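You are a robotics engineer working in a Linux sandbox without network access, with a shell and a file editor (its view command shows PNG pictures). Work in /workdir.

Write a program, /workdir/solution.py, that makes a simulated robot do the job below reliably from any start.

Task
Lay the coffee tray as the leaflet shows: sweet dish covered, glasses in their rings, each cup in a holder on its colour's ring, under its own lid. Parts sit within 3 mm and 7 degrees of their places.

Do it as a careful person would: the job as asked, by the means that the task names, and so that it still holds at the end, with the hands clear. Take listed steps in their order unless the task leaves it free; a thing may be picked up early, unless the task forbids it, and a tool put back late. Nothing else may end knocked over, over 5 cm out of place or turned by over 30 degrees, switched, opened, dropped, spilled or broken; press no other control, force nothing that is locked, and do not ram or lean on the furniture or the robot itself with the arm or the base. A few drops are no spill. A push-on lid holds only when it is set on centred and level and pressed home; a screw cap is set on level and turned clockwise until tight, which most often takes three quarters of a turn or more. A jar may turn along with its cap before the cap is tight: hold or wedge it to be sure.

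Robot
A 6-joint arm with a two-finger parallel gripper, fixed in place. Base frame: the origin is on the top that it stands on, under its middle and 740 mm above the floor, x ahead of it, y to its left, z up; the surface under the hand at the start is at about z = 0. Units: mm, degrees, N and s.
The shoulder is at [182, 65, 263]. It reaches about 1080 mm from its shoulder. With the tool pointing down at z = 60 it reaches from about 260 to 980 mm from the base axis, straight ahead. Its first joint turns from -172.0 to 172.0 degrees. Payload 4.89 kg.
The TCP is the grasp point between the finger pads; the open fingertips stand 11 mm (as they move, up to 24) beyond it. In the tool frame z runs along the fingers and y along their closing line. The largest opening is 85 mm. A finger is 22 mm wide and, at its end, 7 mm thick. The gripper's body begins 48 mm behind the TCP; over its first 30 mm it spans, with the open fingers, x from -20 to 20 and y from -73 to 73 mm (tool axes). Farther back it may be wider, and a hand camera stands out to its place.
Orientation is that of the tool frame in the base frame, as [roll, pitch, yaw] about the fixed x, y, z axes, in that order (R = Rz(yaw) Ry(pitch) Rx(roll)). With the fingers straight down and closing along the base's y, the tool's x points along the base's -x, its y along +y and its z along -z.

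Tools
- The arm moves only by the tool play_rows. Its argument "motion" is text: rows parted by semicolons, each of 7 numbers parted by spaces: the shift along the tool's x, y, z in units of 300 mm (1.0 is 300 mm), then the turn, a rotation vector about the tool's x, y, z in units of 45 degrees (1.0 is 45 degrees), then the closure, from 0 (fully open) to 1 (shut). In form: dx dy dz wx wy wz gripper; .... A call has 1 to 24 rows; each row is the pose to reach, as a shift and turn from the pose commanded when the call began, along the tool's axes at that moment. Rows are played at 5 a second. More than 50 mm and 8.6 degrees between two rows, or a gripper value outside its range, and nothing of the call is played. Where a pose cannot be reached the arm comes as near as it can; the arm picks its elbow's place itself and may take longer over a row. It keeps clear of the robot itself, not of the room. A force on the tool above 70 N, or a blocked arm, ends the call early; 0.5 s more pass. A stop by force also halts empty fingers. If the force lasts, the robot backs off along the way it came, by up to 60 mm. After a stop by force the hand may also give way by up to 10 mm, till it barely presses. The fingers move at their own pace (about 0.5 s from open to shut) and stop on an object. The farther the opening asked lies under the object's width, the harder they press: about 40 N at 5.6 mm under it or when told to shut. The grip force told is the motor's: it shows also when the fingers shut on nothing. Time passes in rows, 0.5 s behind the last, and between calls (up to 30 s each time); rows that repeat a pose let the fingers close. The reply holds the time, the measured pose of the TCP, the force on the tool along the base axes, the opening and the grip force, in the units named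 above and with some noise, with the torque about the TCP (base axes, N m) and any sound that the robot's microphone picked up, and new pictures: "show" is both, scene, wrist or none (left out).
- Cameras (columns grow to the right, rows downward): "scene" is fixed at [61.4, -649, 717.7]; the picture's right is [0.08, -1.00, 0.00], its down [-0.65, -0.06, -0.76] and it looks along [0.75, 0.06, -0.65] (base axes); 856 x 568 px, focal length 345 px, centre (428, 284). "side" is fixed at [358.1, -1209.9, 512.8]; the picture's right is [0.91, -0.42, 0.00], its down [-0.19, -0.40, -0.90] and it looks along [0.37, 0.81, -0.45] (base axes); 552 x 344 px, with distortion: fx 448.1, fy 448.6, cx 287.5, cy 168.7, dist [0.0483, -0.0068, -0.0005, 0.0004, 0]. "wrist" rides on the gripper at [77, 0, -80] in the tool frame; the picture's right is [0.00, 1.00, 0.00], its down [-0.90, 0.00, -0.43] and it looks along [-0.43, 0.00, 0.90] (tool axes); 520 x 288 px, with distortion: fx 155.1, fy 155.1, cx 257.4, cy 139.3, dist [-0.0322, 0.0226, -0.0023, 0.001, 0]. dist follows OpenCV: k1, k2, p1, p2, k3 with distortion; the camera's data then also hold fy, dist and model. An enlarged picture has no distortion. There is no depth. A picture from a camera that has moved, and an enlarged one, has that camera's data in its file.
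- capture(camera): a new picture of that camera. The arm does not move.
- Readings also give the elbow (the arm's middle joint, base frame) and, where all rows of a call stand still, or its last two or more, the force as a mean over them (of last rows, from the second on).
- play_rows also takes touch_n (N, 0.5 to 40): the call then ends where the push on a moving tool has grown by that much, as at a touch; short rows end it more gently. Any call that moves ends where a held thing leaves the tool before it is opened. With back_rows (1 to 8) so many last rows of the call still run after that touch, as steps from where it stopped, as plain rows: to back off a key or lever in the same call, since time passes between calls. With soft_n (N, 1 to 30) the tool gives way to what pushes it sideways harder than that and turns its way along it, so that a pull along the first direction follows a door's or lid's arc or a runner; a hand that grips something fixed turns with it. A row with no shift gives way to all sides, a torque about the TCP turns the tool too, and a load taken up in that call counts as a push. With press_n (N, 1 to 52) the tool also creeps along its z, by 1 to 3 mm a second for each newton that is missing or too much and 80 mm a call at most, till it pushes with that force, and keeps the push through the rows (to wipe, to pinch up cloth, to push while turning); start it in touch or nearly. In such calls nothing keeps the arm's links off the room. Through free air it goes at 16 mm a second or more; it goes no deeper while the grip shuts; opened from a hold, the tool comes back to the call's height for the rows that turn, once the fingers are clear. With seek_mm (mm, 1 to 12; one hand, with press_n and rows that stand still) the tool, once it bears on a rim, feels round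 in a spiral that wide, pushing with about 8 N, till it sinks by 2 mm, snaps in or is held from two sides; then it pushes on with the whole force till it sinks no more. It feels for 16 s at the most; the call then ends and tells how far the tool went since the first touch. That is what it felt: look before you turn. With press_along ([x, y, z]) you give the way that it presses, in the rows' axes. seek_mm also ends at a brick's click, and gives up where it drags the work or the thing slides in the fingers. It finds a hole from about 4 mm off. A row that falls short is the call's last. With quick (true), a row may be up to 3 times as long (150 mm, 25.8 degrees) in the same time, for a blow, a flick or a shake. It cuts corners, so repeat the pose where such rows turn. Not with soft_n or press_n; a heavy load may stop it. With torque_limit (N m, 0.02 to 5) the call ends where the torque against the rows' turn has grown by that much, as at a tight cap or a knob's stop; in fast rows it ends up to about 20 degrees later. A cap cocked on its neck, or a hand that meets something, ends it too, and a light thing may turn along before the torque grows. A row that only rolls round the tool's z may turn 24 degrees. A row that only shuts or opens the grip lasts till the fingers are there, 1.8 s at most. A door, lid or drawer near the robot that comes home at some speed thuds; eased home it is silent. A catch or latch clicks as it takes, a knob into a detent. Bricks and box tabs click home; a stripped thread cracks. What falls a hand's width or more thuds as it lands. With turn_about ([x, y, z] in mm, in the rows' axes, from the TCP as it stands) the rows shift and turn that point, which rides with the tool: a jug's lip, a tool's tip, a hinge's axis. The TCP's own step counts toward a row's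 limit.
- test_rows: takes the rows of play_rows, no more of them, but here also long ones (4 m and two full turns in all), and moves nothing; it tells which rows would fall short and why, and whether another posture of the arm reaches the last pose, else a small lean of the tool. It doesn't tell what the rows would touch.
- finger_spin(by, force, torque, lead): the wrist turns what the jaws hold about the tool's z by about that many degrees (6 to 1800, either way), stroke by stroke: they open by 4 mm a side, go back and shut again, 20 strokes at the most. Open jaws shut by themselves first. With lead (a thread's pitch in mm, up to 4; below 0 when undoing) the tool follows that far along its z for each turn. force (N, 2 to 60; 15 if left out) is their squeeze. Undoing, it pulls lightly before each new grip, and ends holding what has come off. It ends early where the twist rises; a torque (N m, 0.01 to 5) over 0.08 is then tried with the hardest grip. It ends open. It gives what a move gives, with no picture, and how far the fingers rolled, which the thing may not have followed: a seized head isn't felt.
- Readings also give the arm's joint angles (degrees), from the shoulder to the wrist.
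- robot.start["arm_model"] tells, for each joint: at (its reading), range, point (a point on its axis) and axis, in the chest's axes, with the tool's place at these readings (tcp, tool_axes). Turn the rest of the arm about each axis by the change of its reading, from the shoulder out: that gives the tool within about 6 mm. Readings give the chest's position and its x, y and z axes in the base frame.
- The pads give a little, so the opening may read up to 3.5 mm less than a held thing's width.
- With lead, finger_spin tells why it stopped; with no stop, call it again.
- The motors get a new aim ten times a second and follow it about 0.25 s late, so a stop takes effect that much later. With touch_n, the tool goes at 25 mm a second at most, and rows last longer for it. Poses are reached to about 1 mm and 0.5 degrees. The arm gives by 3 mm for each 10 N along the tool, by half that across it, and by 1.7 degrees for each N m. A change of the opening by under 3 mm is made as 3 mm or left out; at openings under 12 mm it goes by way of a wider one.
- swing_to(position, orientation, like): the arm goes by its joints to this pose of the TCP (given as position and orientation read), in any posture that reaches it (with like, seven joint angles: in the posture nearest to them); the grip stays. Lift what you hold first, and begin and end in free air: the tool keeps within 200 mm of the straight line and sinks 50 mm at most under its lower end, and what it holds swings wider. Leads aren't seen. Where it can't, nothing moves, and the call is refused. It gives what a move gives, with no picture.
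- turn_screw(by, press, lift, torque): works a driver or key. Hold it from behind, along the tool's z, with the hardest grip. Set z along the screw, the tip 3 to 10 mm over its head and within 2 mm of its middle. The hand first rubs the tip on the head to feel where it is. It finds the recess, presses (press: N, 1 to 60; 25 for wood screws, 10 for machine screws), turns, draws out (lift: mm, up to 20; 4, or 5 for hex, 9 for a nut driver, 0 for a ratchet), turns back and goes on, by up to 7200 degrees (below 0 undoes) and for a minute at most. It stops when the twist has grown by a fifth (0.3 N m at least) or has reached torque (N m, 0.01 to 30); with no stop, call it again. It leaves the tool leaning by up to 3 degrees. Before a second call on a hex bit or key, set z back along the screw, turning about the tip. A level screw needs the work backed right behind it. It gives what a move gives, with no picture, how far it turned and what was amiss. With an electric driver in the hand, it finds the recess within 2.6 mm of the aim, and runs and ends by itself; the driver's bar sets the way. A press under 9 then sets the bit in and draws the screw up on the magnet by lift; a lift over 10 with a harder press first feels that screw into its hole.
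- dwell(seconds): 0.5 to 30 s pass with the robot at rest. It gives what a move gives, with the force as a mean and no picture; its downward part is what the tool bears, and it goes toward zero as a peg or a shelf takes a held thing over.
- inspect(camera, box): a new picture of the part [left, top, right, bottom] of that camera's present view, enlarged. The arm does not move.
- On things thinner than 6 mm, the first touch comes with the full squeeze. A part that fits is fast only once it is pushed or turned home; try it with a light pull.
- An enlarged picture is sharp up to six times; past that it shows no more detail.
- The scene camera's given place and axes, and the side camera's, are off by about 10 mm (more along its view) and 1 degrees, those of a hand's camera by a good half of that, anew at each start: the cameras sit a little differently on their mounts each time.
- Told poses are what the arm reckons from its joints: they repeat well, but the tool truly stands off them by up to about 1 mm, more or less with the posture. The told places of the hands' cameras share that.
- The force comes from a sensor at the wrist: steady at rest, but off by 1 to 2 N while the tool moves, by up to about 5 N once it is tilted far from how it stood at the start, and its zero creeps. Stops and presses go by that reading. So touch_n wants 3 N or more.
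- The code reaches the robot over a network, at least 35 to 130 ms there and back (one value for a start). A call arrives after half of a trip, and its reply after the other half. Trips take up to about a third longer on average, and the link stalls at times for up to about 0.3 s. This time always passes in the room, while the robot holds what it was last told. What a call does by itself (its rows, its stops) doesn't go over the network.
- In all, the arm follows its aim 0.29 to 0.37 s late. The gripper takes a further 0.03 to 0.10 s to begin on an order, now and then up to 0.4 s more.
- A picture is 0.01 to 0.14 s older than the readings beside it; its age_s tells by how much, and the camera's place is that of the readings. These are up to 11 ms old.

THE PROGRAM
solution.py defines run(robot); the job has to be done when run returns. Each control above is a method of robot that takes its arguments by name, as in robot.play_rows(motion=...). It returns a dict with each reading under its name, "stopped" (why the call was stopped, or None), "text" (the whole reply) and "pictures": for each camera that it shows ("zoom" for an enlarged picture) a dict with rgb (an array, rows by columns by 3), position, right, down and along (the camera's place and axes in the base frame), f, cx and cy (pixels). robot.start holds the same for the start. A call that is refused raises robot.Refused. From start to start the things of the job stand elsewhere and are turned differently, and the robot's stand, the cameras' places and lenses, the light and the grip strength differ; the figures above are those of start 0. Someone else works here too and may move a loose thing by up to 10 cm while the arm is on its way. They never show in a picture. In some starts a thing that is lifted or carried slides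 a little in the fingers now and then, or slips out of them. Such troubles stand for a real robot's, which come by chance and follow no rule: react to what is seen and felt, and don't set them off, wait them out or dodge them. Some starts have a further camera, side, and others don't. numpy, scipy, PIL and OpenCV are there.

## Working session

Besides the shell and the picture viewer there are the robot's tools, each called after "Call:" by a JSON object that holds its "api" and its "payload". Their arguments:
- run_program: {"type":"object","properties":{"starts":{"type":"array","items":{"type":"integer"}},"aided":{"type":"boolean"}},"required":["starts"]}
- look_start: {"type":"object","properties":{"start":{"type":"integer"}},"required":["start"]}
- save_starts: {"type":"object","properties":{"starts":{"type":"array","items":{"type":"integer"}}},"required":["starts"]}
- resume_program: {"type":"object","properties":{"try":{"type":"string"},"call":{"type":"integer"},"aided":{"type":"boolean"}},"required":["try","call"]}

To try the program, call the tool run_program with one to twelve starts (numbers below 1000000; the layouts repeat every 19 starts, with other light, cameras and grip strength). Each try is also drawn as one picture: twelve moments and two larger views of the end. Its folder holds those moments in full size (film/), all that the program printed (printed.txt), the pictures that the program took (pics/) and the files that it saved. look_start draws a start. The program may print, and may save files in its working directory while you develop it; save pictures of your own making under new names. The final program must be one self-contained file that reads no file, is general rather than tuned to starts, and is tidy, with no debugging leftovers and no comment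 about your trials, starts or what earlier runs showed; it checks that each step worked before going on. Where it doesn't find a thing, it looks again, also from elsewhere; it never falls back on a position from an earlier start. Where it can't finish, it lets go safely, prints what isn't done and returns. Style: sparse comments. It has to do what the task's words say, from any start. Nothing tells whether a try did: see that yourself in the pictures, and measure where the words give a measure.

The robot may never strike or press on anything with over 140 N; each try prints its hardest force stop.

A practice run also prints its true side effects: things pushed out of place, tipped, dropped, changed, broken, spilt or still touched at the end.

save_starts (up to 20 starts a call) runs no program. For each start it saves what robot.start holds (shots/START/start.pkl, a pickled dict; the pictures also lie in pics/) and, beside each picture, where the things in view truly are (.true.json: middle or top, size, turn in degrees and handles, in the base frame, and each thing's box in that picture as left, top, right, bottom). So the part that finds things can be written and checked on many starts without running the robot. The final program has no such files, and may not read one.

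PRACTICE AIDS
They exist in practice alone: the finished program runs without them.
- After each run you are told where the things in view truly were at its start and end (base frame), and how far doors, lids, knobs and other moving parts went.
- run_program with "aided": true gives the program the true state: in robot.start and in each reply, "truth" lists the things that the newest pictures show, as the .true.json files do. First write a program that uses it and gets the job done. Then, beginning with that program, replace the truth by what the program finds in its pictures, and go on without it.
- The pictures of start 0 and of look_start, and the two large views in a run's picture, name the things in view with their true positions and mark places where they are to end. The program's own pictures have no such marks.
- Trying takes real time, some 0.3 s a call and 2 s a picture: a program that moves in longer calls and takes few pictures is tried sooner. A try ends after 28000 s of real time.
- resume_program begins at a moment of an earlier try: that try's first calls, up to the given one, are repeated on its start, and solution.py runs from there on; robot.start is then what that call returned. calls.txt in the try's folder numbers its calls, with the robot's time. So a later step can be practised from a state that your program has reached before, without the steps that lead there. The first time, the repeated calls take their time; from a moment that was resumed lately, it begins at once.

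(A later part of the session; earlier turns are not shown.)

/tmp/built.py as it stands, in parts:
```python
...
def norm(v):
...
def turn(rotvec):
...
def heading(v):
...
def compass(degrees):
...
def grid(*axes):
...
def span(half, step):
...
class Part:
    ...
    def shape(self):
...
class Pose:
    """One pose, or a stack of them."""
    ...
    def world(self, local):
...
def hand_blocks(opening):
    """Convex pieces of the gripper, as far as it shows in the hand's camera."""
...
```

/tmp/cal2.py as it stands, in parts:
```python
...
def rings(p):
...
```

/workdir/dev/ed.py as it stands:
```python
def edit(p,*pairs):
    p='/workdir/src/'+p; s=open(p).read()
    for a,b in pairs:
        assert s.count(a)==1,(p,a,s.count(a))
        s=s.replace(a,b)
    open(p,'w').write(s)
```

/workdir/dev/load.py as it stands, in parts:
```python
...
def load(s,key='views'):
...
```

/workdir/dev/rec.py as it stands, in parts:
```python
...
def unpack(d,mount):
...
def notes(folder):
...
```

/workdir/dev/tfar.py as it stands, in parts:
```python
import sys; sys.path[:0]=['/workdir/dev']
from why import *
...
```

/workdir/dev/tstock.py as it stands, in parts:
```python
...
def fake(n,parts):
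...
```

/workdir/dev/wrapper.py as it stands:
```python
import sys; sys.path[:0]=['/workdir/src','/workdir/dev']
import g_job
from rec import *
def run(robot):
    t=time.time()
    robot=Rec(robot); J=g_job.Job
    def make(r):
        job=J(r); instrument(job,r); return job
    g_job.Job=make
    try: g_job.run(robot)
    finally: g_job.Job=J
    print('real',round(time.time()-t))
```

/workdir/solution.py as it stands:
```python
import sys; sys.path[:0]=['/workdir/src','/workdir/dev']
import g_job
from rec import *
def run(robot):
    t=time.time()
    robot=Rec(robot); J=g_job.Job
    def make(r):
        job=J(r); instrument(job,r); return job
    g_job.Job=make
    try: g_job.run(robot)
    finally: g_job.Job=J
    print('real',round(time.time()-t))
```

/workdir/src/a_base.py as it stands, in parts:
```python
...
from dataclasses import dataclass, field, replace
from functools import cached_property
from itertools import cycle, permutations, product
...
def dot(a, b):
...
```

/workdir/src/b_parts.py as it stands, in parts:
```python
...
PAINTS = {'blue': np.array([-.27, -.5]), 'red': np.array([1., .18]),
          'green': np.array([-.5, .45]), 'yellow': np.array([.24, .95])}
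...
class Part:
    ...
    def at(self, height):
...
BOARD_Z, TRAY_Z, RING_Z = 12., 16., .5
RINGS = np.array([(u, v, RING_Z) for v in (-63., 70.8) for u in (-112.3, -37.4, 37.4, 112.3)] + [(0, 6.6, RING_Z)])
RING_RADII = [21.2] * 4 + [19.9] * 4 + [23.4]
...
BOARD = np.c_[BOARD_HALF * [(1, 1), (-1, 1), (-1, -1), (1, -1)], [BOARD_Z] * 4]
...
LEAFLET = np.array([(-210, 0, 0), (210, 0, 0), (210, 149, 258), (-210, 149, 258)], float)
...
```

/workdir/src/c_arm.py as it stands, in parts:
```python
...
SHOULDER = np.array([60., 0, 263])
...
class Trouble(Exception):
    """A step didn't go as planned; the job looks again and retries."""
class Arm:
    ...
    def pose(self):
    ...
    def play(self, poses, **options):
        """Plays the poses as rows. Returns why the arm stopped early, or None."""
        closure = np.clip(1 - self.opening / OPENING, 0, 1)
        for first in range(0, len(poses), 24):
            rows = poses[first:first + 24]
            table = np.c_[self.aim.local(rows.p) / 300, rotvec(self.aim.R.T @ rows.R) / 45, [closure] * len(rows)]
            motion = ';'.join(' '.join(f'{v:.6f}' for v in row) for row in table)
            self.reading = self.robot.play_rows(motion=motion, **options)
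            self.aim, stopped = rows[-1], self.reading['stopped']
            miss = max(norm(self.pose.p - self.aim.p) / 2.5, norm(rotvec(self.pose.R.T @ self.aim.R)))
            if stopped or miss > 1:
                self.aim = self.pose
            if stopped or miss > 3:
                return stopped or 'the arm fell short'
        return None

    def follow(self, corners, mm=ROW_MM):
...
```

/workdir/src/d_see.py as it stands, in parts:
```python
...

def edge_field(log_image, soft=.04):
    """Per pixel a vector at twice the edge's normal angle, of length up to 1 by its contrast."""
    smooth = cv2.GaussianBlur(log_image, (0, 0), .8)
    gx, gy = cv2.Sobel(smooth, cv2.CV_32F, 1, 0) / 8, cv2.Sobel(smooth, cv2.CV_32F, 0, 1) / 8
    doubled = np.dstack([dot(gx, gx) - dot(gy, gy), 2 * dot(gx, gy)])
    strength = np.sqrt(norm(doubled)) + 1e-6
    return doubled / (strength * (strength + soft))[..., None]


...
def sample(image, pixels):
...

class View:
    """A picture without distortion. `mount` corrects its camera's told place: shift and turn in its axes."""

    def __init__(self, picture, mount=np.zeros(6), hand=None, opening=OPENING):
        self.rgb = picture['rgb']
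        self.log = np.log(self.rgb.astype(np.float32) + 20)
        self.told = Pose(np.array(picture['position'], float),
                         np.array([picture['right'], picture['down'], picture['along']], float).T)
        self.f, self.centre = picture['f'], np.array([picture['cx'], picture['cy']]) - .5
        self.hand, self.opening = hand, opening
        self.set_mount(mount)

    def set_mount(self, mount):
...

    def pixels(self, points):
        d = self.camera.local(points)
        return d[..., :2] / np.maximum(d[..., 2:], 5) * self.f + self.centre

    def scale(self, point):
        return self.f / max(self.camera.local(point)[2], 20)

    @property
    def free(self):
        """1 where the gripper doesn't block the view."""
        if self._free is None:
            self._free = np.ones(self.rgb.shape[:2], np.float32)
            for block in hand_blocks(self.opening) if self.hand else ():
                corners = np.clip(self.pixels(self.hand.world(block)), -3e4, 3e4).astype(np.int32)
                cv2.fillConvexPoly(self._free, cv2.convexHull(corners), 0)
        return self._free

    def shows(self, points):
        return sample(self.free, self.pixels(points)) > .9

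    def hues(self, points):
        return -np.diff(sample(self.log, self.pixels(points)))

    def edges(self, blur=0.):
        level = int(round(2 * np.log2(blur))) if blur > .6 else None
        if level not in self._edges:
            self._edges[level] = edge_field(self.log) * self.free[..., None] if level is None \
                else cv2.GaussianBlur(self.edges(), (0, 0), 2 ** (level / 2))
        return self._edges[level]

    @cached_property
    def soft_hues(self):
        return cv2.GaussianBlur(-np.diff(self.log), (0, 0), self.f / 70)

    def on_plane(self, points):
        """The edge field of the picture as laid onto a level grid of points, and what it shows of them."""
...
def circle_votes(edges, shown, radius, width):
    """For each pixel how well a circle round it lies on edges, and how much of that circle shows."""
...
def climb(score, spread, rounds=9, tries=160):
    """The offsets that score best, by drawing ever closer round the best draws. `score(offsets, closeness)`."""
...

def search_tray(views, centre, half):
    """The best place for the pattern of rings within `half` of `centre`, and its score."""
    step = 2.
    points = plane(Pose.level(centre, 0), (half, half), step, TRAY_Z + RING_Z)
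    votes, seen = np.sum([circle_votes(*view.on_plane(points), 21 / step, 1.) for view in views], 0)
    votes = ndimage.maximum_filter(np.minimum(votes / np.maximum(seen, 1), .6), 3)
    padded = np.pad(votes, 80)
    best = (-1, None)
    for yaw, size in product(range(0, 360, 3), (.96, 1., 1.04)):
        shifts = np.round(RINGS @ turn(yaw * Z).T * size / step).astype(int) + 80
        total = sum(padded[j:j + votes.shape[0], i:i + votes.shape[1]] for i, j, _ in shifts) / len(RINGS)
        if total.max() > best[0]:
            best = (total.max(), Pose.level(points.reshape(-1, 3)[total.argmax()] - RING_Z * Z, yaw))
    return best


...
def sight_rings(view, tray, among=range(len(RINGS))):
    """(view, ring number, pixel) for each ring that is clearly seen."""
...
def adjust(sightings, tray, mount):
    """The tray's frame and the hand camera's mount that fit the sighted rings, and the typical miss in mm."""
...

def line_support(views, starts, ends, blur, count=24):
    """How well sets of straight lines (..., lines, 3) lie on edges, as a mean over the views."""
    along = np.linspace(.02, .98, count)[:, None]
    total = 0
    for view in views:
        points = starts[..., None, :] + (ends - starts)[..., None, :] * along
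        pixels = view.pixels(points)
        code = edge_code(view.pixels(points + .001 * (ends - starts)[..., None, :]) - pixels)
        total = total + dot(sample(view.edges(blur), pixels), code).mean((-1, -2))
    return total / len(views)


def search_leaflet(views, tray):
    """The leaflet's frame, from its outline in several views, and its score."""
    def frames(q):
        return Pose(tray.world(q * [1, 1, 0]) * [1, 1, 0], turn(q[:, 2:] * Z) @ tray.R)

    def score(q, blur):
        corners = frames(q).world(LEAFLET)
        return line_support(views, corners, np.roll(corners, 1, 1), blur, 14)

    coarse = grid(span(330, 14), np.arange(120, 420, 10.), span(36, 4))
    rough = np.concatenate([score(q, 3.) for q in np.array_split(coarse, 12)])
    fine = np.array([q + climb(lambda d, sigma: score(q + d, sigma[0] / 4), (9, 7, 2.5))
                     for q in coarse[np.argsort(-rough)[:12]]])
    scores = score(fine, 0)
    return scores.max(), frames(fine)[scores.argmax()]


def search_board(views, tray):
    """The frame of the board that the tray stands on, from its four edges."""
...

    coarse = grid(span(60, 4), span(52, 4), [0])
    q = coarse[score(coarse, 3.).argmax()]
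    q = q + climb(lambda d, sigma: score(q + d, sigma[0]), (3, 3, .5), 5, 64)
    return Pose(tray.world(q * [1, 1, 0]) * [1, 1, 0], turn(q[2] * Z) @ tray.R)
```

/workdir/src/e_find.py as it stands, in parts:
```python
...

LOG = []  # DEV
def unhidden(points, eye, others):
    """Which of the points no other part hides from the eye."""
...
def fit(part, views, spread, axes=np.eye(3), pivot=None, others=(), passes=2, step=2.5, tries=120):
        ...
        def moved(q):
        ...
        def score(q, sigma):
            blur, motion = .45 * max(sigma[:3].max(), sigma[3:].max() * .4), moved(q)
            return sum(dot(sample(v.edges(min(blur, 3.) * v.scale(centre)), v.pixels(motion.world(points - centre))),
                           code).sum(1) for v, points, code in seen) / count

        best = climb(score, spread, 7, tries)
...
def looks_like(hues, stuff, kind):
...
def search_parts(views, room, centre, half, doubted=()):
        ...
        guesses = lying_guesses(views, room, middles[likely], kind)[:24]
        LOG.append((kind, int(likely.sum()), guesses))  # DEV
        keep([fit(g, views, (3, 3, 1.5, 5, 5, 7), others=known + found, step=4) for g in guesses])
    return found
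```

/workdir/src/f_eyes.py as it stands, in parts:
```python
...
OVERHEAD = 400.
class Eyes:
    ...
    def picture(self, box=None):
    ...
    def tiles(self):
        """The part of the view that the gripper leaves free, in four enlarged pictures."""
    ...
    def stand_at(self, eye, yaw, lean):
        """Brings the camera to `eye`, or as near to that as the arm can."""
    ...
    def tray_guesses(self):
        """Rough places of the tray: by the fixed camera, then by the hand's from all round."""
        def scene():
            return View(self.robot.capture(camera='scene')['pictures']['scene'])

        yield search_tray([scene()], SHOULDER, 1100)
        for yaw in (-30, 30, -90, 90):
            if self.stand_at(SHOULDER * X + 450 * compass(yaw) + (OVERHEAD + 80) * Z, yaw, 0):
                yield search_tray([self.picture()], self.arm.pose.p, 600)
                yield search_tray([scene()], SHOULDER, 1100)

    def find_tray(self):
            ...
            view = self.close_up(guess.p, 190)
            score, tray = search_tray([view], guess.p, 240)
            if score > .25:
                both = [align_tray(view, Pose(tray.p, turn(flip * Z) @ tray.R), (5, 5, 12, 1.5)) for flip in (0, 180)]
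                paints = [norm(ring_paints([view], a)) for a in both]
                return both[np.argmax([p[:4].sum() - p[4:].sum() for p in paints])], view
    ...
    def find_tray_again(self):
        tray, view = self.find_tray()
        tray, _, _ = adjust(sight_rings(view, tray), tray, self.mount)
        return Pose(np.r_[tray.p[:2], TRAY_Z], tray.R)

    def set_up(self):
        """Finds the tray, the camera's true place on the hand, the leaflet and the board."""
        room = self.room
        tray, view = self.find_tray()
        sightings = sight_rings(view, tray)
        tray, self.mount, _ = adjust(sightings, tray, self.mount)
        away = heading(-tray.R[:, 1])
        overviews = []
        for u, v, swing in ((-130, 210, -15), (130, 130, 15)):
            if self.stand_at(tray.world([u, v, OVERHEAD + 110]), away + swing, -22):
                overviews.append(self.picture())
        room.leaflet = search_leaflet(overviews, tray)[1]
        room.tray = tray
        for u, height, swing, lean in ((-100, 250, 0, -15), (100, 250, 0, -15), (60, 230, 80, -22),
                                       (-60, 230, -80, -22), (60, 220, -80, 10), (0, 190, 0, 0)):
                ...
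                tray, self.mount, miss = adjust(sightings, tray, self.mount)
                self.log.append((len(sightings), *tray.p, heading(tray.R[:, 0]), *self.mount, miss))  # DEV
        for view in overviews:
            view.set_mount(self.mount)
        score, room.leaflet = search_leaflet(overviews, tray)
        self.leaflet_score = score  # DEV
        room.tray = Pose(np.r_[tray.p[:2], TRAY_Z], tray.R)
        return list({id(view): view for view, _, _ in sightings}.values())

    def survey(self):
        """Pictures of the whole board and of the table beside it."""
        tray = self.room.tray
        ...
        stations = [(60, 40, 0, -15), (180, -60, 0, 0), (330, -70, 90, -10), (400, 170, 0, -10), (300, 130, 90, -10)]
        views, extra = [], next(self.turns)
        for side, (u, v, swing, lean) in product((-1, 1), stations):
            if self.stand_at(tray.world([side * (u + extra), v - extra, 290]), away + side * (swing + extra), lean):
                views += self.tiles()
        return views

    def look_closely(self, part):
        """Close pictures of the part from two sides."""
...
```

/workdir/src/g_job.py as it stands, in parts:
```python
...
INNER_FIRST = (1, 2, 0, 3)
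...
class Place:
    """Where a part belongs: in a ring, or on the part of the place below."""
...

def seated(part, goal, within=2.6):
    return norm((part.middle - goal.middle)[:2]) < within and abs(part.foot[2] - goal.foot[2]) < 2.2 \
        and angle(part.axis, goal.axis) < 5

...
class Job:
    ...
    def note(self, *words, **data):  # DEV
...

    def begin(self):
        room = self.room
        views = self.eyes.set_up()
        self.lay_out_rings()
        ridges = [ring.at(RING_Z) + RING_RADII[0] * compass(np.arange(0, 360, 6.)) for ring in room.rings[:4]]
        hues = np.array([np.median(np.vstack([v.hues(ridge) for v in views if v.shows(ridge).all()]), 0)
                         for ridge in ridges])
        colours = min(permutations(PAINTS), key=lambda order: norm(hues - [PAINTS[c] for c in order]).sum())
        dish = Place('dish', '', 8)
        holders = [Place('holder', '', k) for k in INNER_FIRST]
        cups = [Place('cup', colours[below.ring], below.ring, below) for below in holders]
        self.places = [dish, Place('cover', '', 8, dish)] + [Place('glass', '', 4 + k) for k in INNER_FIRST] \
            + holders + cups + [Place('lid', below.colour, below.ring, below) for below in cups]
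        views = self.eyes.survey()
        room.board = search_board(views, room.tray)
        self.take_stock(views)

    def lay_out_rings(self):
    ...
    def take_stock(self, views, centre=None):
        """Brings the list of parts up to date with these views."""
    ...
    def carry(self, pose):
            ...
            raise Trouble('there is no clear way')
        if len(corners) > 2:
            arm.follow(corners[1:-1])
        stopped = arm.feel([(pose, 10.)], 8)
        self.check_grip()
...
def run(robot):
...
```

```bash
cd /workdir; cat > /tmp/e.py <<'E'
import sys; sys.path.insert(0,'/workdir/dev')
from ed import edit
edit('c_arm.py',
("""            self.reading = self.robot.play_rows(motion=motion, **options)
""","""            try:
                self.reading = self.robot.play_rows(motion=motion, **options)
            except self.robot.Refused as refusal:
                raise Trouble(f'a move was refused: {refusal}') from None
"""))
edit('d_see.py',
("""    coarse = grid(span(60, 4), span(52, 4), [0])
    q = coarse[score(coarse, 3.).argmax()]
    q = q + climb(lambda d, sigma: score(q + d, sigma[0]), (3, 3, .5), 5, 64)
    return Pose(tray.world(q * [1, 1, 0]) * [1, 1, 0], turn(q[2] * Z) @ tray.R)
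""","""    coarse = grid(span(60, 4), span(52, 4), [0])
    q = coarse[score(coarse, 3.).argmax()]
    q = q + climb(lambda d, sigma: score(q + d, sigma[0]), (3, 3, .5), 5, 64)
    return beside(tray, q)
"""),
("""    def score(q, blur):
        corners = Pose(tray.world(q * [1, 1, 0]) * [1, 1, 0], turn(q[:, 2:] * Z) @ tray.R).world(BOARD)
""","""    def score(q, blur):
        corners = beside(tray, q).world(BOARD)
"""),
("""def search_leaflet(views, tray):
    \"\"\"The leaflet's frame, from its outline in several views, and its score.\"\"\"
    def frames(q):
        return Pose(tray.world(q * [1, 1, 0]) * [1, 1, 0], turn(q[:, 2:] * Z) @ tray.R)

    def score(q, blur):
        corners = frames(q).world(LEAFLET)
""","""def beside(tray, q):
    \"\"\"Frames on the table, given as shift along the tray's axes and turn from them.\"\"\"
    return Pose(tray.world(q * [1, 1, 0]) * [1, 1, 0], turn(q[..., 2:] * Z) @ tray.R)


def search_leaflet(views, tray):
    \"\"\"The leaflet's frame, from its outline in several views, and its score.\"\"\"
    def score(q, blur):
        corners = beside(tray, q).world(LEAFLET)
"""),
("""    return scores.max(), frames(fine)[scores.argmax()]
""","""    return beside(tray, fine[scores.argmax()]), scores.max()
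"""),
("""    return total / len(views)
""","""    return total / len(views)
"""),
("""    \"\"\"The best place for the pattern of rings within `half` of `centre`, and its score.\"\"\"
""","""    \"\"\"The best score for the pattern of rings within `half` of `centre`, and its place.\"\"\"
"""))
edit('f_eyes.py',
("""    def set_up(self):
        \"\"\"Finds the tray, the camera's true place on the hand, the leaflet and the board.\"\"\"
        room = self.room
        tray, view = self.find_tray()
        sightings = sight_rings(view, tray)
        tray, self.mount, _ = adjust(sightings, tray, self.mount)
        away = heading(-tray.R[:, 1])
        overviews = []
        for u, v, swing in ((-130, 210, -15), (130, 130, 15)):
            if self.stand_at(tray.world([u, v, OVERHEAD + 110]), away + swing, -22):
                overviews.append(self.picture())
        room.leaflet = search_leaflet(overviews, tray)[1]
        room.tray = tray
""","""    def set_up(self, extra):
        \"\"\"Finds the tray, the camera's true place on the hand and the leaflet. `extra` varies the views.\"\"\"
        room = self.room
        tray, view = self.find_tray()
        sightings = sight_rings(view, tray)
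        tray, self.mount, miss = adjust(sightings, tray, self.mount)
        away = heading(-tray.R[:, 1]) + extra
        overviews = [self.picture() for u, v, swing in ((-130, 210, -15), (130, 130, 15))
                     if self.stand_at(tray.world([u + extra, v, OVERHEAD + 110]), away + swing, -22)]
        leaflet, score = search_leaflet(overviews, tray) if overviews else (None, 0)
        self.log.append(('leaflet', score))  # DEV
        if score < .1:
            raise Trouble('the leaflet was not found')
        room.tray, room.leaflet = tray, leaflet
"""),
("""                self.log.append((len(sightings), *tray.p, heading(tray.R[:, 0]), *self.mount, miss))  # DEV
        for view in overviews:
            view.set_mount(self.mount)
        score, room.leaflet = search_leaflet(overviews, tray)
        self.leaflet_score = score  # DEV
""","""        self.log.append(('rings', len(sightings), len({k for _, k, _ in sightings}), miss, self.mount))  # DEV
        if len(sightings) < 12 or miss > .6:
            raise Trouble("the tray's rings were not clearly seen")
        for view in overviews:
            view.set_mount(self.mount)
        room.leaflet, score = search_leaflet(overviews, tray)
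        self.log.append(('leaflet', score))  # DEV
"""),
("""        tray, _, _ = adjust(sight_rings(view, tray), tray, self.mount)
""","""        tray = adjust(sight_rings(view, tray), tray, self.mount)[0]
"""))
edit('g_job.py',
("""    def begin(self):
        room = self.room
        views = self.eyes.set_up()
        self.lay_out_rings()
        ridges = [ring.at(RING_Z) + RING_RADII[0] * compass(np.arange(0, 360, 6.)) for ring in room.rings[:4]]
        hues = np.array([np.median(np.vstack([v.hues(ridge) for v in views if v.shows(ridge).all()]), 0)
                         for ridge in ridges])
        colours = min(permutations(PAINTS), key=lambda order: norm(hues - [PAINTS[c] for c in order]).sum())
        dish = Place('dish', '', 8)
        holders = [Place('holder', '', k) for k in INNER_FIRST]
        cups = [Place('cup', colours[below.ring], below.ring, below) for below in holders]
        self.places = [dish, Place('cover', '', 8, dish)] + [Place('glass', '', 4 + k) for k in INNER_FIRST] \\
            + holders + cups + [Place('lid', below.colour, below.ring, below) for below in cups]
        views = self.eyes.survey()
        room.board = search_board(views, room.tray)
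        self.take_stock(views)
""","""    def begin(self):
        for extra in (0, 20, -20):
            try:
                views = self.eyes.set_up(extra)
                self.note('set up', *[w for line in self.eyes.log for w in line])  # DEV
                self.lay_out_rings()
                self.places = places_for(ring_colours(views, self.room.tray))
                views = self.eyes.survey()
                self.room.board = search_board(views, self.room.tray)
                return self.take_stock(views)
            except Trouble as trouble:
                print(trouble.args[0])
        raise Trouble('the things on the table could not be made out')
"""),
("""

def seated(part""","""

def places_for(colours):
    \"\"\"All places, in the leaflet's order, for holder rings of these colours.\"\"\"
    dish = Place('dish', '', 8)
    glasses = [Place('glass', '', 4 + k) for k in INNER_FIRST]
    holders = [Place('holder', '', k) for k in INNER_FIRST]
    cups = [Place('cup', colours[below.ring], below.ring, below) for below in holders]
    lids = [Place('lid', below.colour, below.ring, below) for below in cups]
    return [dish, Place('cover', '', 8, dish)] + glasses + holders + cups + lids


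def seated(part"""),
("""        if len(corners) > 2:
            arm.follow(corners[1:-1])
""","""        self.note('carry', [c.world(self.held.part.hull)[:, 2].min() for c in corners], 'len', norm(pose.p - arm.aim.p))  # DEV
        if len(corners) > 2:
            arm.follow(corners[1:-1])
"""))
edit('d_see.py',
("""

def line_support(""","""

def ring_colours(views, tray):
    \"\"\"The colours of the four rings for the holders.\"\"\"
    hues = []
    for centre, radius in zip(RINGS[:4], RING_RADII):
        ridge = tray.world(centre + radius * compass(np.arange(0, 360, 6.)))
        samples = [view.hues(ridge) for view in views if view.shows(ridge).all()]
        if not samples:
            raise Trouble("a ring's colour was not seen")
        hues.append(np.median(np.vstack(samples), 0))
    return min(permutations(PAINTS), key=lambda order: norm(np.array(hues) - [PAINTS[c] for c in order]).sum())


def line_support("""))
edit('f_eyes.py',
("""        views, extra = [], next(self.turns)
        for side, (u, v, swing, lean) in product((-1, 1), stations):
            if self.stand_at(tray.world([side * (u + extra), v - extra, 290]), away + side * (swing + extra), lean):
                views += self.tiles()
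        return views
""","""        extra = next(self.turns)
        return self.tour((tray.world([side * (u + extra), v - extra, 290]), away + side * (swing + extra), lean)
                         for side, (u, v, swing, lean) in product((-1, 1), stations))
"""),
("""        views, extra = [], next(self.turns)
        for swing in (-45, 45):
            yaw = heading(point) + swing + extra
            if self.stand_at(point * [1, 1, 0] - 40 * compass(yaw) + 310 * Z, yaw, -10):
                views += self.tiles()
        return views
""","""        yaws = heading(point) + next(self.turns) + np.array([-45, 45])
        return self.tour((point * [1, 1, 0] - 40 * compass(yaw) + 310 * Z, yaw, -10) for yaw in yaws)
"""),
("""    def survey(self):
""","""    def tour(self, stands):
        views = [view for stand in stands if self.stand_at(*stand) for view in self.tiles()]
        if not views:
            raise Trouble('there is no clear way to look from')
        return views

    def survey(self):
"""))
E
python /tmp/e.py; grep -n "search_leaflet\|search_board\|set_up" src/*.py dev/*.py | cut -c1-150; sed -n '/^def adjust/,/^def ring_paints/p' src/d_see.py
```

```text
src/d_see.py:239:def search_leaflet(views, tray):
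src/d_see.py:253:def search_board(views, tray):
src/f_eyes.py:93:    def set_up(self, extra):
src/f_eyes.py:102:        leaflet, score = search_leaflet(overviews, tray) if overviews else (None, 0)
src/f_eyes.py:119:        room.leaflet, score = search_leaflet(overviews, tray)
src/g_job.py:58:                views = self.eyes.set_up(extra)
src/g_job.py:63:                self.room.board = search_board(views, self.room.tray)
dev/tfind.py:6:    room.board=search_board(views,room.tray)
def adjust(sightings, tray, mount):
    """The tray's frame and the hand camera's mount that fit the sighted rings, and the typical miss in mm."""
    views = list({id(view): view for view, _, _ in sightings}.values())

    def misses(q):
        for view in views:
            view.set_mount(q[4:])
        rings = Pose.level(q[:3], q[3]).world(RINGS)
        seen = [(view.pixels(rings[k]) - pixel) / view.scale(rings[k]) * (1 if k < 4 else .6)
                for view, k, pixel in sightings]
        return np.concatenate(seen + [[.4 * (q[2] - TRAY_Z)], .3 * q[4:] / [7, 7, 12, .8, .8, .8]])

    q = least_squares(misses, np.r_[tray.p, heading(tray.R[:, 0]), mount], loss='soft_l1', f_scale=.4).x
    return Pose.level(q[:3], q[3]), q[4:], np.median(abs(misses(q)[:-7]))


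def ring_paints(views, tray):
```

Call:
{"api": "run_program", "payload": {"starts": [55,56,60,62,63,67,68,69,70,72]}}

```text
start 55: the simulator could not run this start; take another

start 56: the simulator could not run this start; take another

start 60: the simulator could not run this start; take another

start 62: the simulator could not run this start; take another

start 63: the simulator could not run this start; take another

start 67: the simulator could not run this start; take another

start 68: the simulator could not run this start; take another

start 69: the simulator could not run this start; take another

start 70: the simulator could not run this start; take another

start 72: the simulator could not run this start; take another
```

```bash
cd /workdir; ls runs | tail -5; free -m; df -h /workdir /tmp | cat; ps aux --sort=-%mem | head -6 | cut -c1-200; python -c "
import solution; print('import ok')"; ls runs/032_start49 2>&1 | head
```

```text
033_start67
033_start68
033_start69
033_start70
033_start72
               total        used        free      shared  buff/cache   available
Mem:            3984         355        3630          13         227        3629
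Swap:              0           0           0
Filesystem      Size  Used Avail Use% Mounted on
/dev/vda        252G  4.6G   77G   6% /
/dev/vda        252G  4.6G   77G   6% /
USER       PID %CPU %MEM    VSZ   RSS TTY      STAT START   TIME COMMAND
root         1  0.4  0.3  66160 13788 ?        S<Ll 13:39   2:13 /process_api --firecracker-init --addr 0.0.0.0:2024 --max-ws-buffer-size 32768 --block-local-connections --log-vsock-port 5002 --contro
agent    26992  0.0  0.1   7112  4228 ?        R    21:29   0:00 ps aux --sort=-%mem
agent    26994  0.0  0.0   7696  3332 ?        S    21:29   0:00 cut -c1-200
agent    26993  0.0  0.0   7696  3324 ?        S    21:29   0:00 head -6
import ok
ls: cannot access 'runs/032_start49': No such file or directory
```

```bash
cd /workdir; for d in runs/033_*; do echo $d $(ls $d | tr '\n' ' '); tail -n 2 $d/printed.txt 2>/dev/null | cut -c1-200; tail -n 1 $d/log.txt 2>/dev/null | cut -c1-150;  tail -n 1 $d/calls.txt 2>/dev/null; done; ls -ld --time-style=full-iso runs/033_* | cut -c30-
```

```text
runs/033_start55 log.txt notes.pkl pics printed.txt solution.py
MOVE dish [560.4 -456.9 12.0] 0.00 lean 0.00 cost 0.00 True #70 t63
runs/033_start56 log.txt pics printed.txt solution.py
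  refit green lid 0.09 0.16 [-2.4 -0.1 1.8] 27.02 #70 t68
runs/033_start60 log.txt notes.pkl pics printed.txt solution.py
MOVE dish [592.5 -691.2 12.0] 0.00 lean 0.00 cost 0.00 True #72 t80
runs/033_start62 log.txt notes.pkl pics printed.txt solution.py
MOVE dish [559.9 -526.3 12.0] 0.00 lean 0.00 cost 0.00 True #70 t66
runs/033_start63 log.txt pics printed.txt solution.py
set up leaflet 0.48 rings 48 9 0.25 [-2.8 7.8 9.5 0.7 -0.2 -0.1] leaflet 0.50 #20 t33
runs/033_start67 log.txt notes.pkl pics printed.txt solution.py
MOVE dish [611.9 -541.5 12.0] 0.00 lean 0.00 cost 0.00 True #70 t68
runs/033_start68 log.txt notes.pkl pics printed.txt solution.py
MOVE dish [526.3 -493.1 12.0] 0.00 lean 0.00 cost 0.00 True #70 t70
runs/033_start69 log.txt notes.pkl pics printed.txt solution.py
MOVE dish [748.0 -410.6 12.0] 0.00 lean 0.00 cost 0.00 True #70 t64
runs/033_start70 log.txt notes.pkl pics printed.txt solution.py
MOVE dish [582.7 -564.4 12.0] 0.00 lean 0.00 cost 0.00 True #70 t69
runs/033_start72 log.txt pics printed.txt solution.py
set up leaflet 0.65 rings 50 9 0.22 [0.7 -1.0 4.4 -0.2 0.3 0.0] leaflet 0.65 #20 t33
 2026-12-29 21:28:54.556755925 +0000 runs/033_start55
 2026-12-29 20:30:46.740628448 +0000 runs/033_start56
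 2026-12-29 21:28:52.272755841 +0000 runs/033_start60
 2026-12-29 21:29:02.840756228 +0000 runs/033_start62
 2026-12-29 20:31:04.792629108 +0000 runs/033_start63
 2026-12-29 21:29:02.932756231 +0000 runs/033_start67
 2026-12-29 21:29:18.620756804 +0000 runs/033_start68
 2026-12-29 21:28:17.376754566 +0000 runs/033_start69
 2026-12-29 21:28:37.644755307 +0000 runs/033_start70
 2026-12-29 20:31:05.056629117 +0000 runs/033_start72
```

```bash
cd /workdir; dmesg 2>&1 | grep -i -E 'oom|killed' | tail -8 | cut -c1-220; grep -h 'set up' runs/033_*/log.txt; cat dev/tstock.py; cat dev/load.py; python - <<'E'
import cv2,glob
for f in sorted(glob.glob('/workdir/runs/032_start45/pics/*zoom.png'))[:16:3]: print(f[-14:],cv2.imread(f).shape)
E
```

```text
set up leaflet 0.59 rings 51 9 0.22 [-0.2 -4.4 4.8 0.4 -0.3 -0.1] leaflet 0.59 #20 t29
set up leaflet 0.54 rings 44 9 0.30 [-4.5 2.4 2.3 -0.1 -0.5 -0.5] leaflet 0.56 #20 t32
set up leaflet 0.63 rings 49 9 0.25 [2.6 -1.2 -4.2 0.5 0.3 -0.1] leaflet 0.62 #20 t34
set up leaflet 0.52 rings 44 9 0.22 [0.4 2.9 12.7 -0.5 0.4 -0.6] leaflet 0.53 #20 t31
set up leaflet 0.48 rings 48 9 0.25 [-2.8 7.8 9.5 0.7 -0.2 -0.1] leaflet 0.50 #20 t33
set up leaflet 0.52 rings 51 9 0.22 [-7.8 5.8 -12.1 0.2 0.8 0.5] leaflet 0.55 #20 t32
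set up leaflet 0.45 rings 47 9 0.27 [2.0 7.6 -11.2 0.3 -0.2 -0.5] leaflet 0.50 #20 t34
set up leaflet 0.70 rings 42 9 0.33 [2.5 -1.5 3.9 -0.2 -0.5 -0.1] leaflet 0.67 #20 t30
set up leaflet 0.49 rings 49 9 0.21 [5.5 7.6 6.9 0.3 -0.0 -0.0] leaflet 0.52 #20 t34
set up leaflet 0.65 rings 50 9 0.22 [0.7 -1.0 4.4 -0.2 0.3 0.0] leaflet 0.65 #20 t33
import sys; sys.path[:0]=['/workdir/dev']
from load import *
cv2.setNumThreads(1)
def fake(n,parts):
    job=Job.__new__(Job); job.room=Room(n['room'].tray,n['room'].board,n['room'].leaflet,parts,list(n['rings'])); job.places=n['places']; job.doubted=[]; job.held=None
    class E:
        def look_closely(s,p): print('   closely',p.name); return job.views
    job.eyes=E(); return job
if __name__=='__main__':
  for a in sys.argv[1:]:
    run,_,call=a.partition(':')
    N=notes('runs/'+run); S=[i for i,n in enumerate(N) if n['words'][0]=='stock']
    i=[i for i in S if N[i]['n']==int(call)][0] if call else S[0]
    n=N[i]; before=list(N[i-1]['room'].parts) if i else []
    if i and N[i-1]['words'][0]=='look' and N[i-1]['words'][4]<.48: before=[p for p in before if norm(p.middle-N[i-1]['parts'][0].middle)>1]
    job=fake(n,before); job.views=views=[unpack(v,n['mount']) for v in n['views']]
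    t=time.time(); job.take_stock(views); P=job.room.parts
    diff=[f'{p.name} {p.middle.round()} t{p.tilt:.0f} m{p.match:.2f}' for p in P if not any(q.name==p.name and norm(q.middle-p.middle)<4 for q in n['room'].parts)]
    print(a,len(P),'%.0fs'%(time.time()-t),dict(lacking(P)),'new',diff,'min',{k:round(float(min([p.match for p in P if p.kind==k and p.tilt<3]+[1])),2) for k in SHAPES},'lying',[(p.name,round(p.tilt),round(float(p.match),2)) for p in P if p.tilt>3],flush=True)
import sys; sys.path[:0]=['/workdir/src','/workdir/dev']
from g_job import *; from rec import *; from mont import mont
np.set_printoptions(suppress=True,precision=2,linewidth=200)
STARTS=[0,1,4,7,8,9,11,14,15,16]
def load(s,key='views'):
    d=pickle.load(open(f'/workdir/runs/006_start{s}/survey.pkl','rb'))
    room=Room(); room.tray=Pose(*d['tray']); room.leaflet=Pose(*d['leaflet']); room.board=Pose(*d['board'])
    return d,room,[unpack(v,d['mount']) for v in d[key]]
def kind_of(n):
    return 'holder' if 'holder' in n else 'lid' if 'lid' in n else 'cup' if 'porcelain' in n else 'glass' if 'glass' in n else None
def truth_at(d,p,key='truth'):
    T=[t for t in d[key] if kind_of(t['name'])]
    t=min(T,key=lambda t:norm(np.array(t['centre'])[:2]-p[:2])); return t,np.array(t['centre'])-p
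def draw(view,parts,col=(0,255,0),step=1.5):
    im=view.rgb[...,::-1].copy()
    for p in parts:
        pts=outline(p,view,step)[0]
        for x,y in view.pixels(pts): cv2.circle(im,(int(round(x*4)),int(round(y*4))),2,col,-1,cv2.LINE_AA,2)
    return im
s/004_zoom.png (289, 520, 3)
s/012_zoom.png (289, 520, 3)
s/020_zoom.png (289, 520, 3)
s/027_zoom.png (289, 520, 3)
s/030_zoom.png (289, 520, 3)
s/034_zoom.png (289, 520, 3)
```

```bash
cd /workdir; cp -r src /tmp/src_before_mem; grep -n "\.edges(\|\.free\|\.log\b\|soft_hues\|_edges\|_free" src/*.py | cut -c1-170; cat > /tmp/prof.py <<'E'
import sys; sys.path[:0]=['/workdir/dev']
from load import *
from tstock import fake
import cProfile,pstats
with open('runs/'+sys.argv[1]+'/notes.pkl','rb') as f: n=pickle.load(f)
views=[unpack(v,n['mount']) for v in n['views']]; job=fake(n,[]); job.views=views
cProfile.run('job.take_stock(views)','/tmp/p'); pstats.Stats('/tmp/p').sort_stats('cumtime').print_stats(28)
E
python /tmp/prof.py 032_start45 | cut -c1-140 | tail -34
```

```text
src/d_see.py:33:        self.log = np.log(self.rgb.astype(np.float32) + 20)
src/d_see.py:43:        self._free, self._edges = None, {}
src/d_see.py:55:        if self._free is None:
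src/d_see.py:56:            self._free = np.ones(self.rgb.shape[:2], np.float32)
src/d_see.py:59:                cv2.fillConvexPoly(self._free, cv2.convexHull(corners), 0)
src/d_see.py:60:        return self._free
src/d_see.py:63:        return sample(self.free, self.pixels(points)) > .9
src/d_see.py:66:        return -np.diff(sample(self.log, self.pixels(points)))
src/d_see.py:70:        if level not in self._edges:
src/d_see.py:71:            self._edges[level] = edge_field(self.log) * self.free[..., None] if level is None \
src/d_see.py:72:                else cv2.GaussianBlur(self.edges(), (0, 0), 2 ** (level / 2))
src/d_see.py:73:        return self._edges[level]
src/d_see.py:76:    def soft_hues(self):
src/d_see.py:77:        return cv2.GaussianBlur(-np.diff(self.log), (0, 0), self.f / 70)
src/d_see.py:83:        image = cv2.GaussianBlur(self.log, (0, 0), step / 2.5) if step > 1.5 else self.log
src/d_see.py:84:        shown = cv2.erode((sample(self.free, pixels) > .99).astype(np.float32), np.ones((5, 5), np.uint8))
src/d_see.py:143:        if sample(view.free, pixels).min() < .9:
src/d_see.py:145:        cuts = sample(view.log, pixels)
src/d_see.py:170:        edges = view.edges(np.clip(sigma[0] * .5, 1.2, 3) * view.scale(tray.p))
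src/d_see.py:204:        steps = [(sample(v.log, v.pixels(ring)) - sample(v.log, v.pixels(floor)))[v.shows(ring)] for v in views]
src/d_see.py:230:        total = total + dot(sample(view.edges(blur), pixels), code).mean((-1, -2))
src/e_find.py:59:            return sum(dot(sample(v.edges(min(blur, 3.) * v.scale(centre)), v.pixels(motion.world(points - centre))),
src/e_find.py:80:            total, count = total + dot(sample(view.edges(), pixels), code).sum(), count + norm(code).sum()
src/e_find.py:130:    hues = np.array([sample(v.soft_hues, v.pixels(points)) for v in views])
src/e_find.py:156:                total += np.einsum('pnk,nk->p', sample(view.edges(1.5 * view.scale(part.foot)), pixels), code)
src/e_find.py:157:                count = count + sample(view.free, pixels) @ norm(code)
src/f_eyes.py:20:        self.log = []  # DEV
src/f_eyes.py:103:        self.log.append(('leaflet', score))  # DEV
src/f_eyes.py:114:        self.log.append(('rings', len(sightings), len({k for _, k, _ in sightings}), miss, self.mount))  # DEV
src/f_eyes.py:120:        self.log.append(('leaflet', score))  # DEV
src/g_job.py:59:                self.note('set up', *[w for line in self.eyes.log for w in line])  # DEV
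   Ordered by: cumulative time
   List reduced from 318 to 28 due to restriction <28>

   ncalls  tottime  percall  cumtime  percall filename:lineno(function)
        1    0.000    0.000   34.170   34.170 {built-in method builtins.exec}
        1    0.000    0.000   34.170   34.170 <string>:1(<module>)
        1    0.000    0.000   34.170   34.170 /workdir/src/g_job.py:106(take_stock)
        1    0.003    0.003   28.510   28.510 /workdir/src/e_find.py:204(search_parts)
     3680    0.078    0.000   12.633    0.003 /workdir/src/e_find.py:27(outline)
      310    0.020    0.000   12.032    0.039 /workdir/src/e_find.py:42(fit)
153685/107493    0.064    0.000    9.302    0.000 {built-in method builtins.sorted}
        2    0.000    0.000    9.268    4.634 /workdir/src/e_find.py:216(keep)
      121    0.001    0.000    9.257    0.077 /workdir/src/e_find.py:208(admit)
      119    0.002    0.000    9.229    0.078 /workdir/src/e_find.py:179(judged)
     3929    0.029    0.000    8.226    0.002 {built-in method builtins.sum}
      137    0.066    0.000    8.071    0.059 /workdir/src/e_find.py:68(support)
     3711    1.065    0.000    7.878    0.002 /workdir/src/b_parts.py:56(contour)
        1    0.070    0.070    6.707    6.707 /workdir/src/e_find.py:98(upright_guesses)
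      370    0.096    0.000    6.386    0.017 /workdir/src/d_see.py:106(climb)
     2960    0.014    0.000    6.237    0.002 /workdir/src/e_find.py:57(score)
   573732    6.188    0.000    6.188    0.000 {method 'reduce' of 'numpy.ufunc' objects}
    17776    0.079    0.000    6.123    0.000 /workdir/src/e_find.py:59(<genexpr>)
        1    0.000    0.000    5.660    5.660 /workdir/src/g_job.py:123(find_laid)
       18    0.001    0.000    5.657    0.314 /workdir/src/g_job.py:145(refit)
     5785    1.910    0.000    4.895    0.001 /workdir/src/b_parts.py:45(hides)
   157097    0.137    0.000    3.930    0.000 /workdir/src/a_base.py:22(norm)
        1    0.337    0.337    3.739    3.739 /workdir/src/e_find.py:139(lying_guesses)
    99590    2.436    0.000    3.652    0.000 /workdir/src/d_see.py:45(pixels)
    14144    1.758    0.000    3.316    0.000 /workdir/src/e_find.py:19(coded)
      480    0.025    0.000    3.202    0.007 /workdir/src/d_see.py:95(circle_votes)
     4514    0.171    0.000    3.159    0.001 /workdir/src/e_find.py:7(unhidden)
```

```bash
cd /workdir; cat > /tmp/e.py <<'E'
import sys; sys.path.insert(0,'/workdir/dev')
from ed import edit
edit('a_base.py',("from functools import cached_property","from functools import cached_property, lru_cache"))
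edit('d_see.py',
("""def edge_field(log_image""","""LOGARITHMS = np.log(np.arange(256, dtype=np.float32) + 20)
EDGE_UNIT = np.float32(30000)  # edge fields are kept as small integers, as there are many of them


def edge_field(log_image"""),
("""class View:
""","""@lru_cache(48)
def blurred_edges(view, level):
    return cv2.GaussianBlur(view.sharp_edges, (0, 0), 2 ** (level / 2))


class View:
"""),
("""        self.rgb = picture['rgb']
        self.log = np.log(self.rgb.astype(np.float32) + 20)
""","""        self.rgb = np.ascontiguousarray(picture['rgb'], np.uint8)
"""),
("""        self._free, self._edges = None, {}
""",""),
("""    @property
    def free(self):
        \"\"\"1 where the gripper doesn't block the view.\"\"\"
        if self._free is None:
            self._free = np.ones(self.rgb.shape[:2], np.float32)
            for block in hand_blocks(self.opening) if self.hand else ():
                corners = np.clip(self.pixels(self.hand.world(block)), -3e4, 3e4).astype(np.int32)
                cv2.fillConvexPoly(self._free, cv2.convexHull(corners), 0)
        return self._free

    def shows(self, points):
        return sample(self.free, self.pixels(points)) > .9
""","""    @property
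    def log(self):
        return cv2.LUT(self.rgb, LOGARITHMS)

    @cached_property
    def free(self):
        \"\"\"1 where the gripper doesn't block the view.\"\"\"
        mask = np.pad(np.ones(np.subtract(self.rgb.shape[:2], 2), np.uint8), 1)
        for block in hand_blocks(self.opening) if self.hand else ():
            corners = np.clip(self.pixels(self.hand.world(block)), -3e4, 3e4).astype(np.int32)
            cv2.fillConvexPoly(mask, cv2.convexHull(corners), 0)
        return mask

    @cached_property
    def sharp_edges(self):
        return (edge_field(self.log) * self.free[..., None] * EDGE_UNIT).astype(np.int16)

    def shows(self, points):
        return sample(self.free, self.pixels(points)) > 0
"""),
("""    def edges(self, blur=0.):
        level = int(round(2 * np.log2(blur))) if blur > .6 else None
        if level not in self._edges:
            self._edges[level] = edge_field(self.log) * self.free[..., None] if level is None \\
                else cv2.GaussianBlur(self.edges(), (0, 0), 2 ** (level / 2))
        return self._edges[level]

    @cached_property
    def soft_hues(self):
        return cv2.GaussianBlur(-np.diff(self.log), (0, 0), self.f / 70)
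""","""    def soft_hues(self, points):
        return sample(cv2.GaussianBlur(-np.diff(self.log), (0, 0), self.f / 70), self.pixels(points))

    def edges(self, pixels, blur=0.):
        edges = blurred_edges(self, round(2 * np.log2(blur))) if blur > .6 else self.sharp_edges
        return sample(edges, pixels) / EDGE_UNIT
"""),
("cv2.erode((sample(self.free, pixels) > .99).astype(np.float32), np.ones((5, 5), np.uint8))","cv2.erode(sample(self.free, pixels), np.ones((5, 5), np.uint8)).astype(np.float32)"),
("if sample(view.free, pixels).min() < .9:","if not sample(view.free, pixels).all():"),
("""        edges = view.edges(np.clip(sigma[0] * .5, 1.2, 3) * view.scale(tray.p))
        return dot(sample(edges, view.pixels(moved(q).world(points))), code).sum(1)
""","""        blur = np.clip(sigma[0] * .5, 1.2, 3) * view.scale(tray.p)
        return dot(view.edges(view.pixels(moved(q).world(points)), blur), code).sum(1)
"""),
("dot(sample(view.edges(blur), pixels), code)","dot(view.edges(pixels, blur), code)"),
("np.array_split(coarse, 12)","np.array_split(coarse, 24)"))
edit('e_find.py',
("""            blur, motion = .45 * max(sigma[:3].max(), sigma[3:].max() * .4), moved(q)
            return sum(dot(sample(v.edges(min(blur, 3.) * v.scale(centre)), v.pixels(motion.world(points - centre))),
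                           code).sum(1) for v, points, code in seen) / count
""","""            blur, motion = min(.45 * max(sigma[:3].max(), sigma[3:].max() * .4), 3.), moved(q)
            return sum(dot(v.edges(v.pixels(motion.world(points - centre)), blur * v.scale(centre)), code).sum(1)
                       for v, points, code in seen) / count
"""),
("dot(sample(view.edges(), pixels), code)","dot(view.edges(pixels), code)"),
("sample(view.edges(1.5 * view.scale(part.foot)), pixels)","view.edges(pixels, 1.5 * view.scale(part.foot))"),
("""    hues = np.array([sample(v.soft_hues, v.pixels(points)) for v in views])
    odd = np.any([looks_like(hues, stuff, '') for stuff in SHAPES[kind].stuffs], 0)
    floors = room.floor(points)
    for floor in np.unique(floors[shown.any(0)]):
        here = floors == floor
        odd[:, here] &= norm(hues[:, here] - np.median(hues[shown & here], 0)) > .075
    return (odd & shown).sum(0) > .6 * shown.sum(0)
""","""    hues = np.vstack([view.soft_hues(points[these]) for view, these in zip(views, shown)])
    which = np.nonzero(shown)[1]
    odd = np.any([looks_like(hues, stuff, '') for stuff in SHAPES[kind].stuffs], 0)
    floors = room.floor(points)[which]
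    for floor in np.unique(floors):
        here = floors == floor
        odd[here] &= norm(hues[here] - np.median(hues[here], 0)) > .075
    return np.bincount(which, odd, len(points)) > .6 * shown.sum(0)
"""),
("""LOG = []  # DEV
""",""),
("""        LOG.append((kind, int(likely.sum()), guesses))  # DEV
""",""))
edit('f_eyes.py',
("""        def scene():
            return View(self.robot.capture(camera='scene')['pictures']['scene'])

        yield search_tray([scene()], SHOULDER, 1100)
""","""        def by_fixed_camera():
            view = View(self.robot.capture(camera='scene')['pictures']['scene'])
            quarters = SHOULDER + grid([-460, 460], [-460, 460], [0])
            return max((search_tray(view, centre, 640) for centre in quarters), key=lambda found: found[0])

        yield by_fixed_camera()
"""),
("""                yield search_tray([self.picture()], self.arm.pose.p, 600)
                yield search_tray([scene()], SHOULDER, 1100)
""","""                yield search_tray(self.picture(), self.arm.pose.p, 600)
                yield by_fixed_camera()
"""),
("search_tray([view], guess.p, 240)","search_tray(view, guess.p, 240)"),
("ring_paints([view], a)","ring_paints(view, a)"),
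("if score < .1:","if score < .3:"))
edit('d_see.py',
("def search_tray(views, centre, half):","def search_tray(view, centre, half):"),
("np.sum([circle_votes(*view.on_plane(points), 21 / step, 1.) for view in views], 0)","circle_votes(*view.on_plane(points), 21 / step, 1.)"),
("def ring_paints(views, tray):","def ring_paints(view, tray):"),
("""        steps = [(sample(v.log, v.pixels(ring)) - sample(v.log, v.pixels(floor)))[v.shows(ring)] for v in views]
        steps = np.vstack(steps + [np.zeros(3)])
""","""        steps = sample(view.log, view.pixels(ring)) - sample(view.log, view.pixels(floor))
        steps = np.vstack([steps[view.shows(ring)], np.zeros(3)])
"""),
("""    coarse = grid(span(60, 4), span(52, 4), [0])
    q = coarse[score(coarse, 3.).argmax()]
""","""    coarse = grid(span(60, 4), span(52, 4), [0])
    q = coarse[np.concatenate([score(q, 3.) for q in np.array_split(coarse, 3)]).argmax()]
"""))
E
python /tmp/e.py; sed -i 's/try: search_tray(\[View(j)\],SHOULDER,1100)/try: [search_tray(View(j),c,640) for c in SHOULDER+grid([-460,460],[-460,460],[0])]/; s/,sum(len(v._edges) for v in views),.edge fields.//' dev/tmem.py; python dev/tmem.py 032_start45; grep -n LOG dev/*.py | head -3
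```

```text
bare 13 now, peak 13
imports 127 now, peak 146
40 views 147 now, peak 147
tray 182 now, peak 210 | traced 1 peak 52 t3
leaflet 183 now, peak 210 | traced 8 peak 17 t4
board 233 now, peak 233 | traced 57 peak 70 t6
laid 234 now, peak 234 | traced 57 peak 61 t14
stock 232 now, peak 254 | traced 57 peak 86 t65
18
freed 232 now, peak 254 | traced 41 peak 57 t65
plan 232 now, peak 254 | traced 41 peak 42 t65
dev/tfind.py:5:    LOG.clear(); d,room,views=load(s)
dev/tfind.py:15:    print(s,len(P),'%.0fs'%t,'lack',dict(lacking(P)),bad,[(k,n,[i for i,g in enumerate(G) if any(norm(g.middle-p.middle)<8 and g.axis@p.axis>.9 for p in P)]) for k,n,G in LOG],'min',{k:round(float(min([p.match for p in P if p.kind==k and p.tilt<3]+[1])),2) for k in SHAPES},flush=True)
```

```bash
cd /workdir; export OMP_NUM_THREADS=1 OPENBLAS_NUM_THREADS=1; (python dev/tstock.py 032_start39 032_start42 032_start54 031_start41:324 032_start45:479 2>&1 | cut -c1-330) & (python dev/tstock.py 031_start34 032_start47 032_start52 031_start41:429 031_start41:593 2>&1 | cut -c1-330); wait; grep '^stock' runs/032_start45/log.txt
```

```text
031_start34 18 45s {} new [] min {'dish': 0.66, 'cover': 0.64, 'glass': 0.53, 'holder': 0.61, 'cup': 0.63, 'lid': 0.56} lying [('red cup', 67, 0.68), ('yellow lid', 26, 0.7)]
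032_start47 18 25s {} new [] min {'dish': 0.72, 'cover': 0.64, 'glass': 0.56, 'holder': 0.71, 'cup': 0.68, 'lid': 0.69} lying []
032_start52 18 30s {} new [] min {'dish': 0.74, 'cover': 0.67, 'glass': 0.58, 'holder': 0.7, 'cup': 0.71, 'lid': 0.72} lying [('glass', 86, 0.53)]
031_start41:429 18 1s {} new [] min {'dish': 0.66, 'cover': 0.54, 'glass': 0.61, 'holder': 0.67, 'cup': 0.64, 'lid': 0.66} lying []
   closely glass
031_start41:593 18 4s {} new [] min {'dish': 0.66, 'cover': 0.54, 'glass': 0.57, 'holder': 0.69, 'cup': 0.6, 'lid': 0.52} lying []
032_start39 18 42s {} new [] min {'dish': 0.67, 'cover': 0.56, 'glass': 0.59, 'holder': 0.67, 'cup': 0.68, 'lid': 0.66} lying [('glass', 89, 0.46), ('holder', 77, 0.52)]
032_start42 18 41s {} new [] min {'dish': 0.7, 'cover': 0.6, 'glass': 0.51, 'holder': 0.66, 'cup': 0.66, 'lid': 0.66} lying [('blue cup', 84, 0.7), ('glass', 91, 0.49)]
032_start54 18 40s {} new [] min {'dish': 0.72, 'cover': 0.61, 'glass': 0.62, 'holder': 0.65, 'cup': 0.65, 'lid': 0.67} lying [('yellow cup', 84, 0.72), ('glass', 88, 0.54), ('glass', 89, 0.52)]
031_start41:324 18 6s {} new [] min {'dish': 0.66, 'cover': 0.54, 'glass': 0.61, 'holder': 0.65, 'cup': 0.68, 'lid': 0.66} lying [('holder', 76, 0.51)]
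Traceback (most recent call last):
  File "/workdir/dev/tstock.py", line 13, in <module>
    i=[i for i in S if N[i]['n']==int(call)][0] if call else S[0]
      ~~~~~~~~~~~~~~~~~~~~~~~~~~~~~~~~~~~~~~^^^
IndexError: list index out of range
stock 18 {} #70 t69
stock 18 {} #109 t147
stock 18 {} #478 t663
stock 18 {} #515 t714
```

```bash
cd /workdir; sed -i "s/    print('real',round(time.time()-t))/    print('real',round(time.time()-t),'cpu',round(time.process_time()),[l.split()[1][:-3] for l in open('\/proc\/self\/status') if l.startswith(('VmHWM','RssAnon'))])/" dev/wrapper.py; cp dev/wrapper.py solution.py; tail -2 solution.py; rm -rf runs/033_*/pics
```

```text
    finally: g_job.Job=J
```

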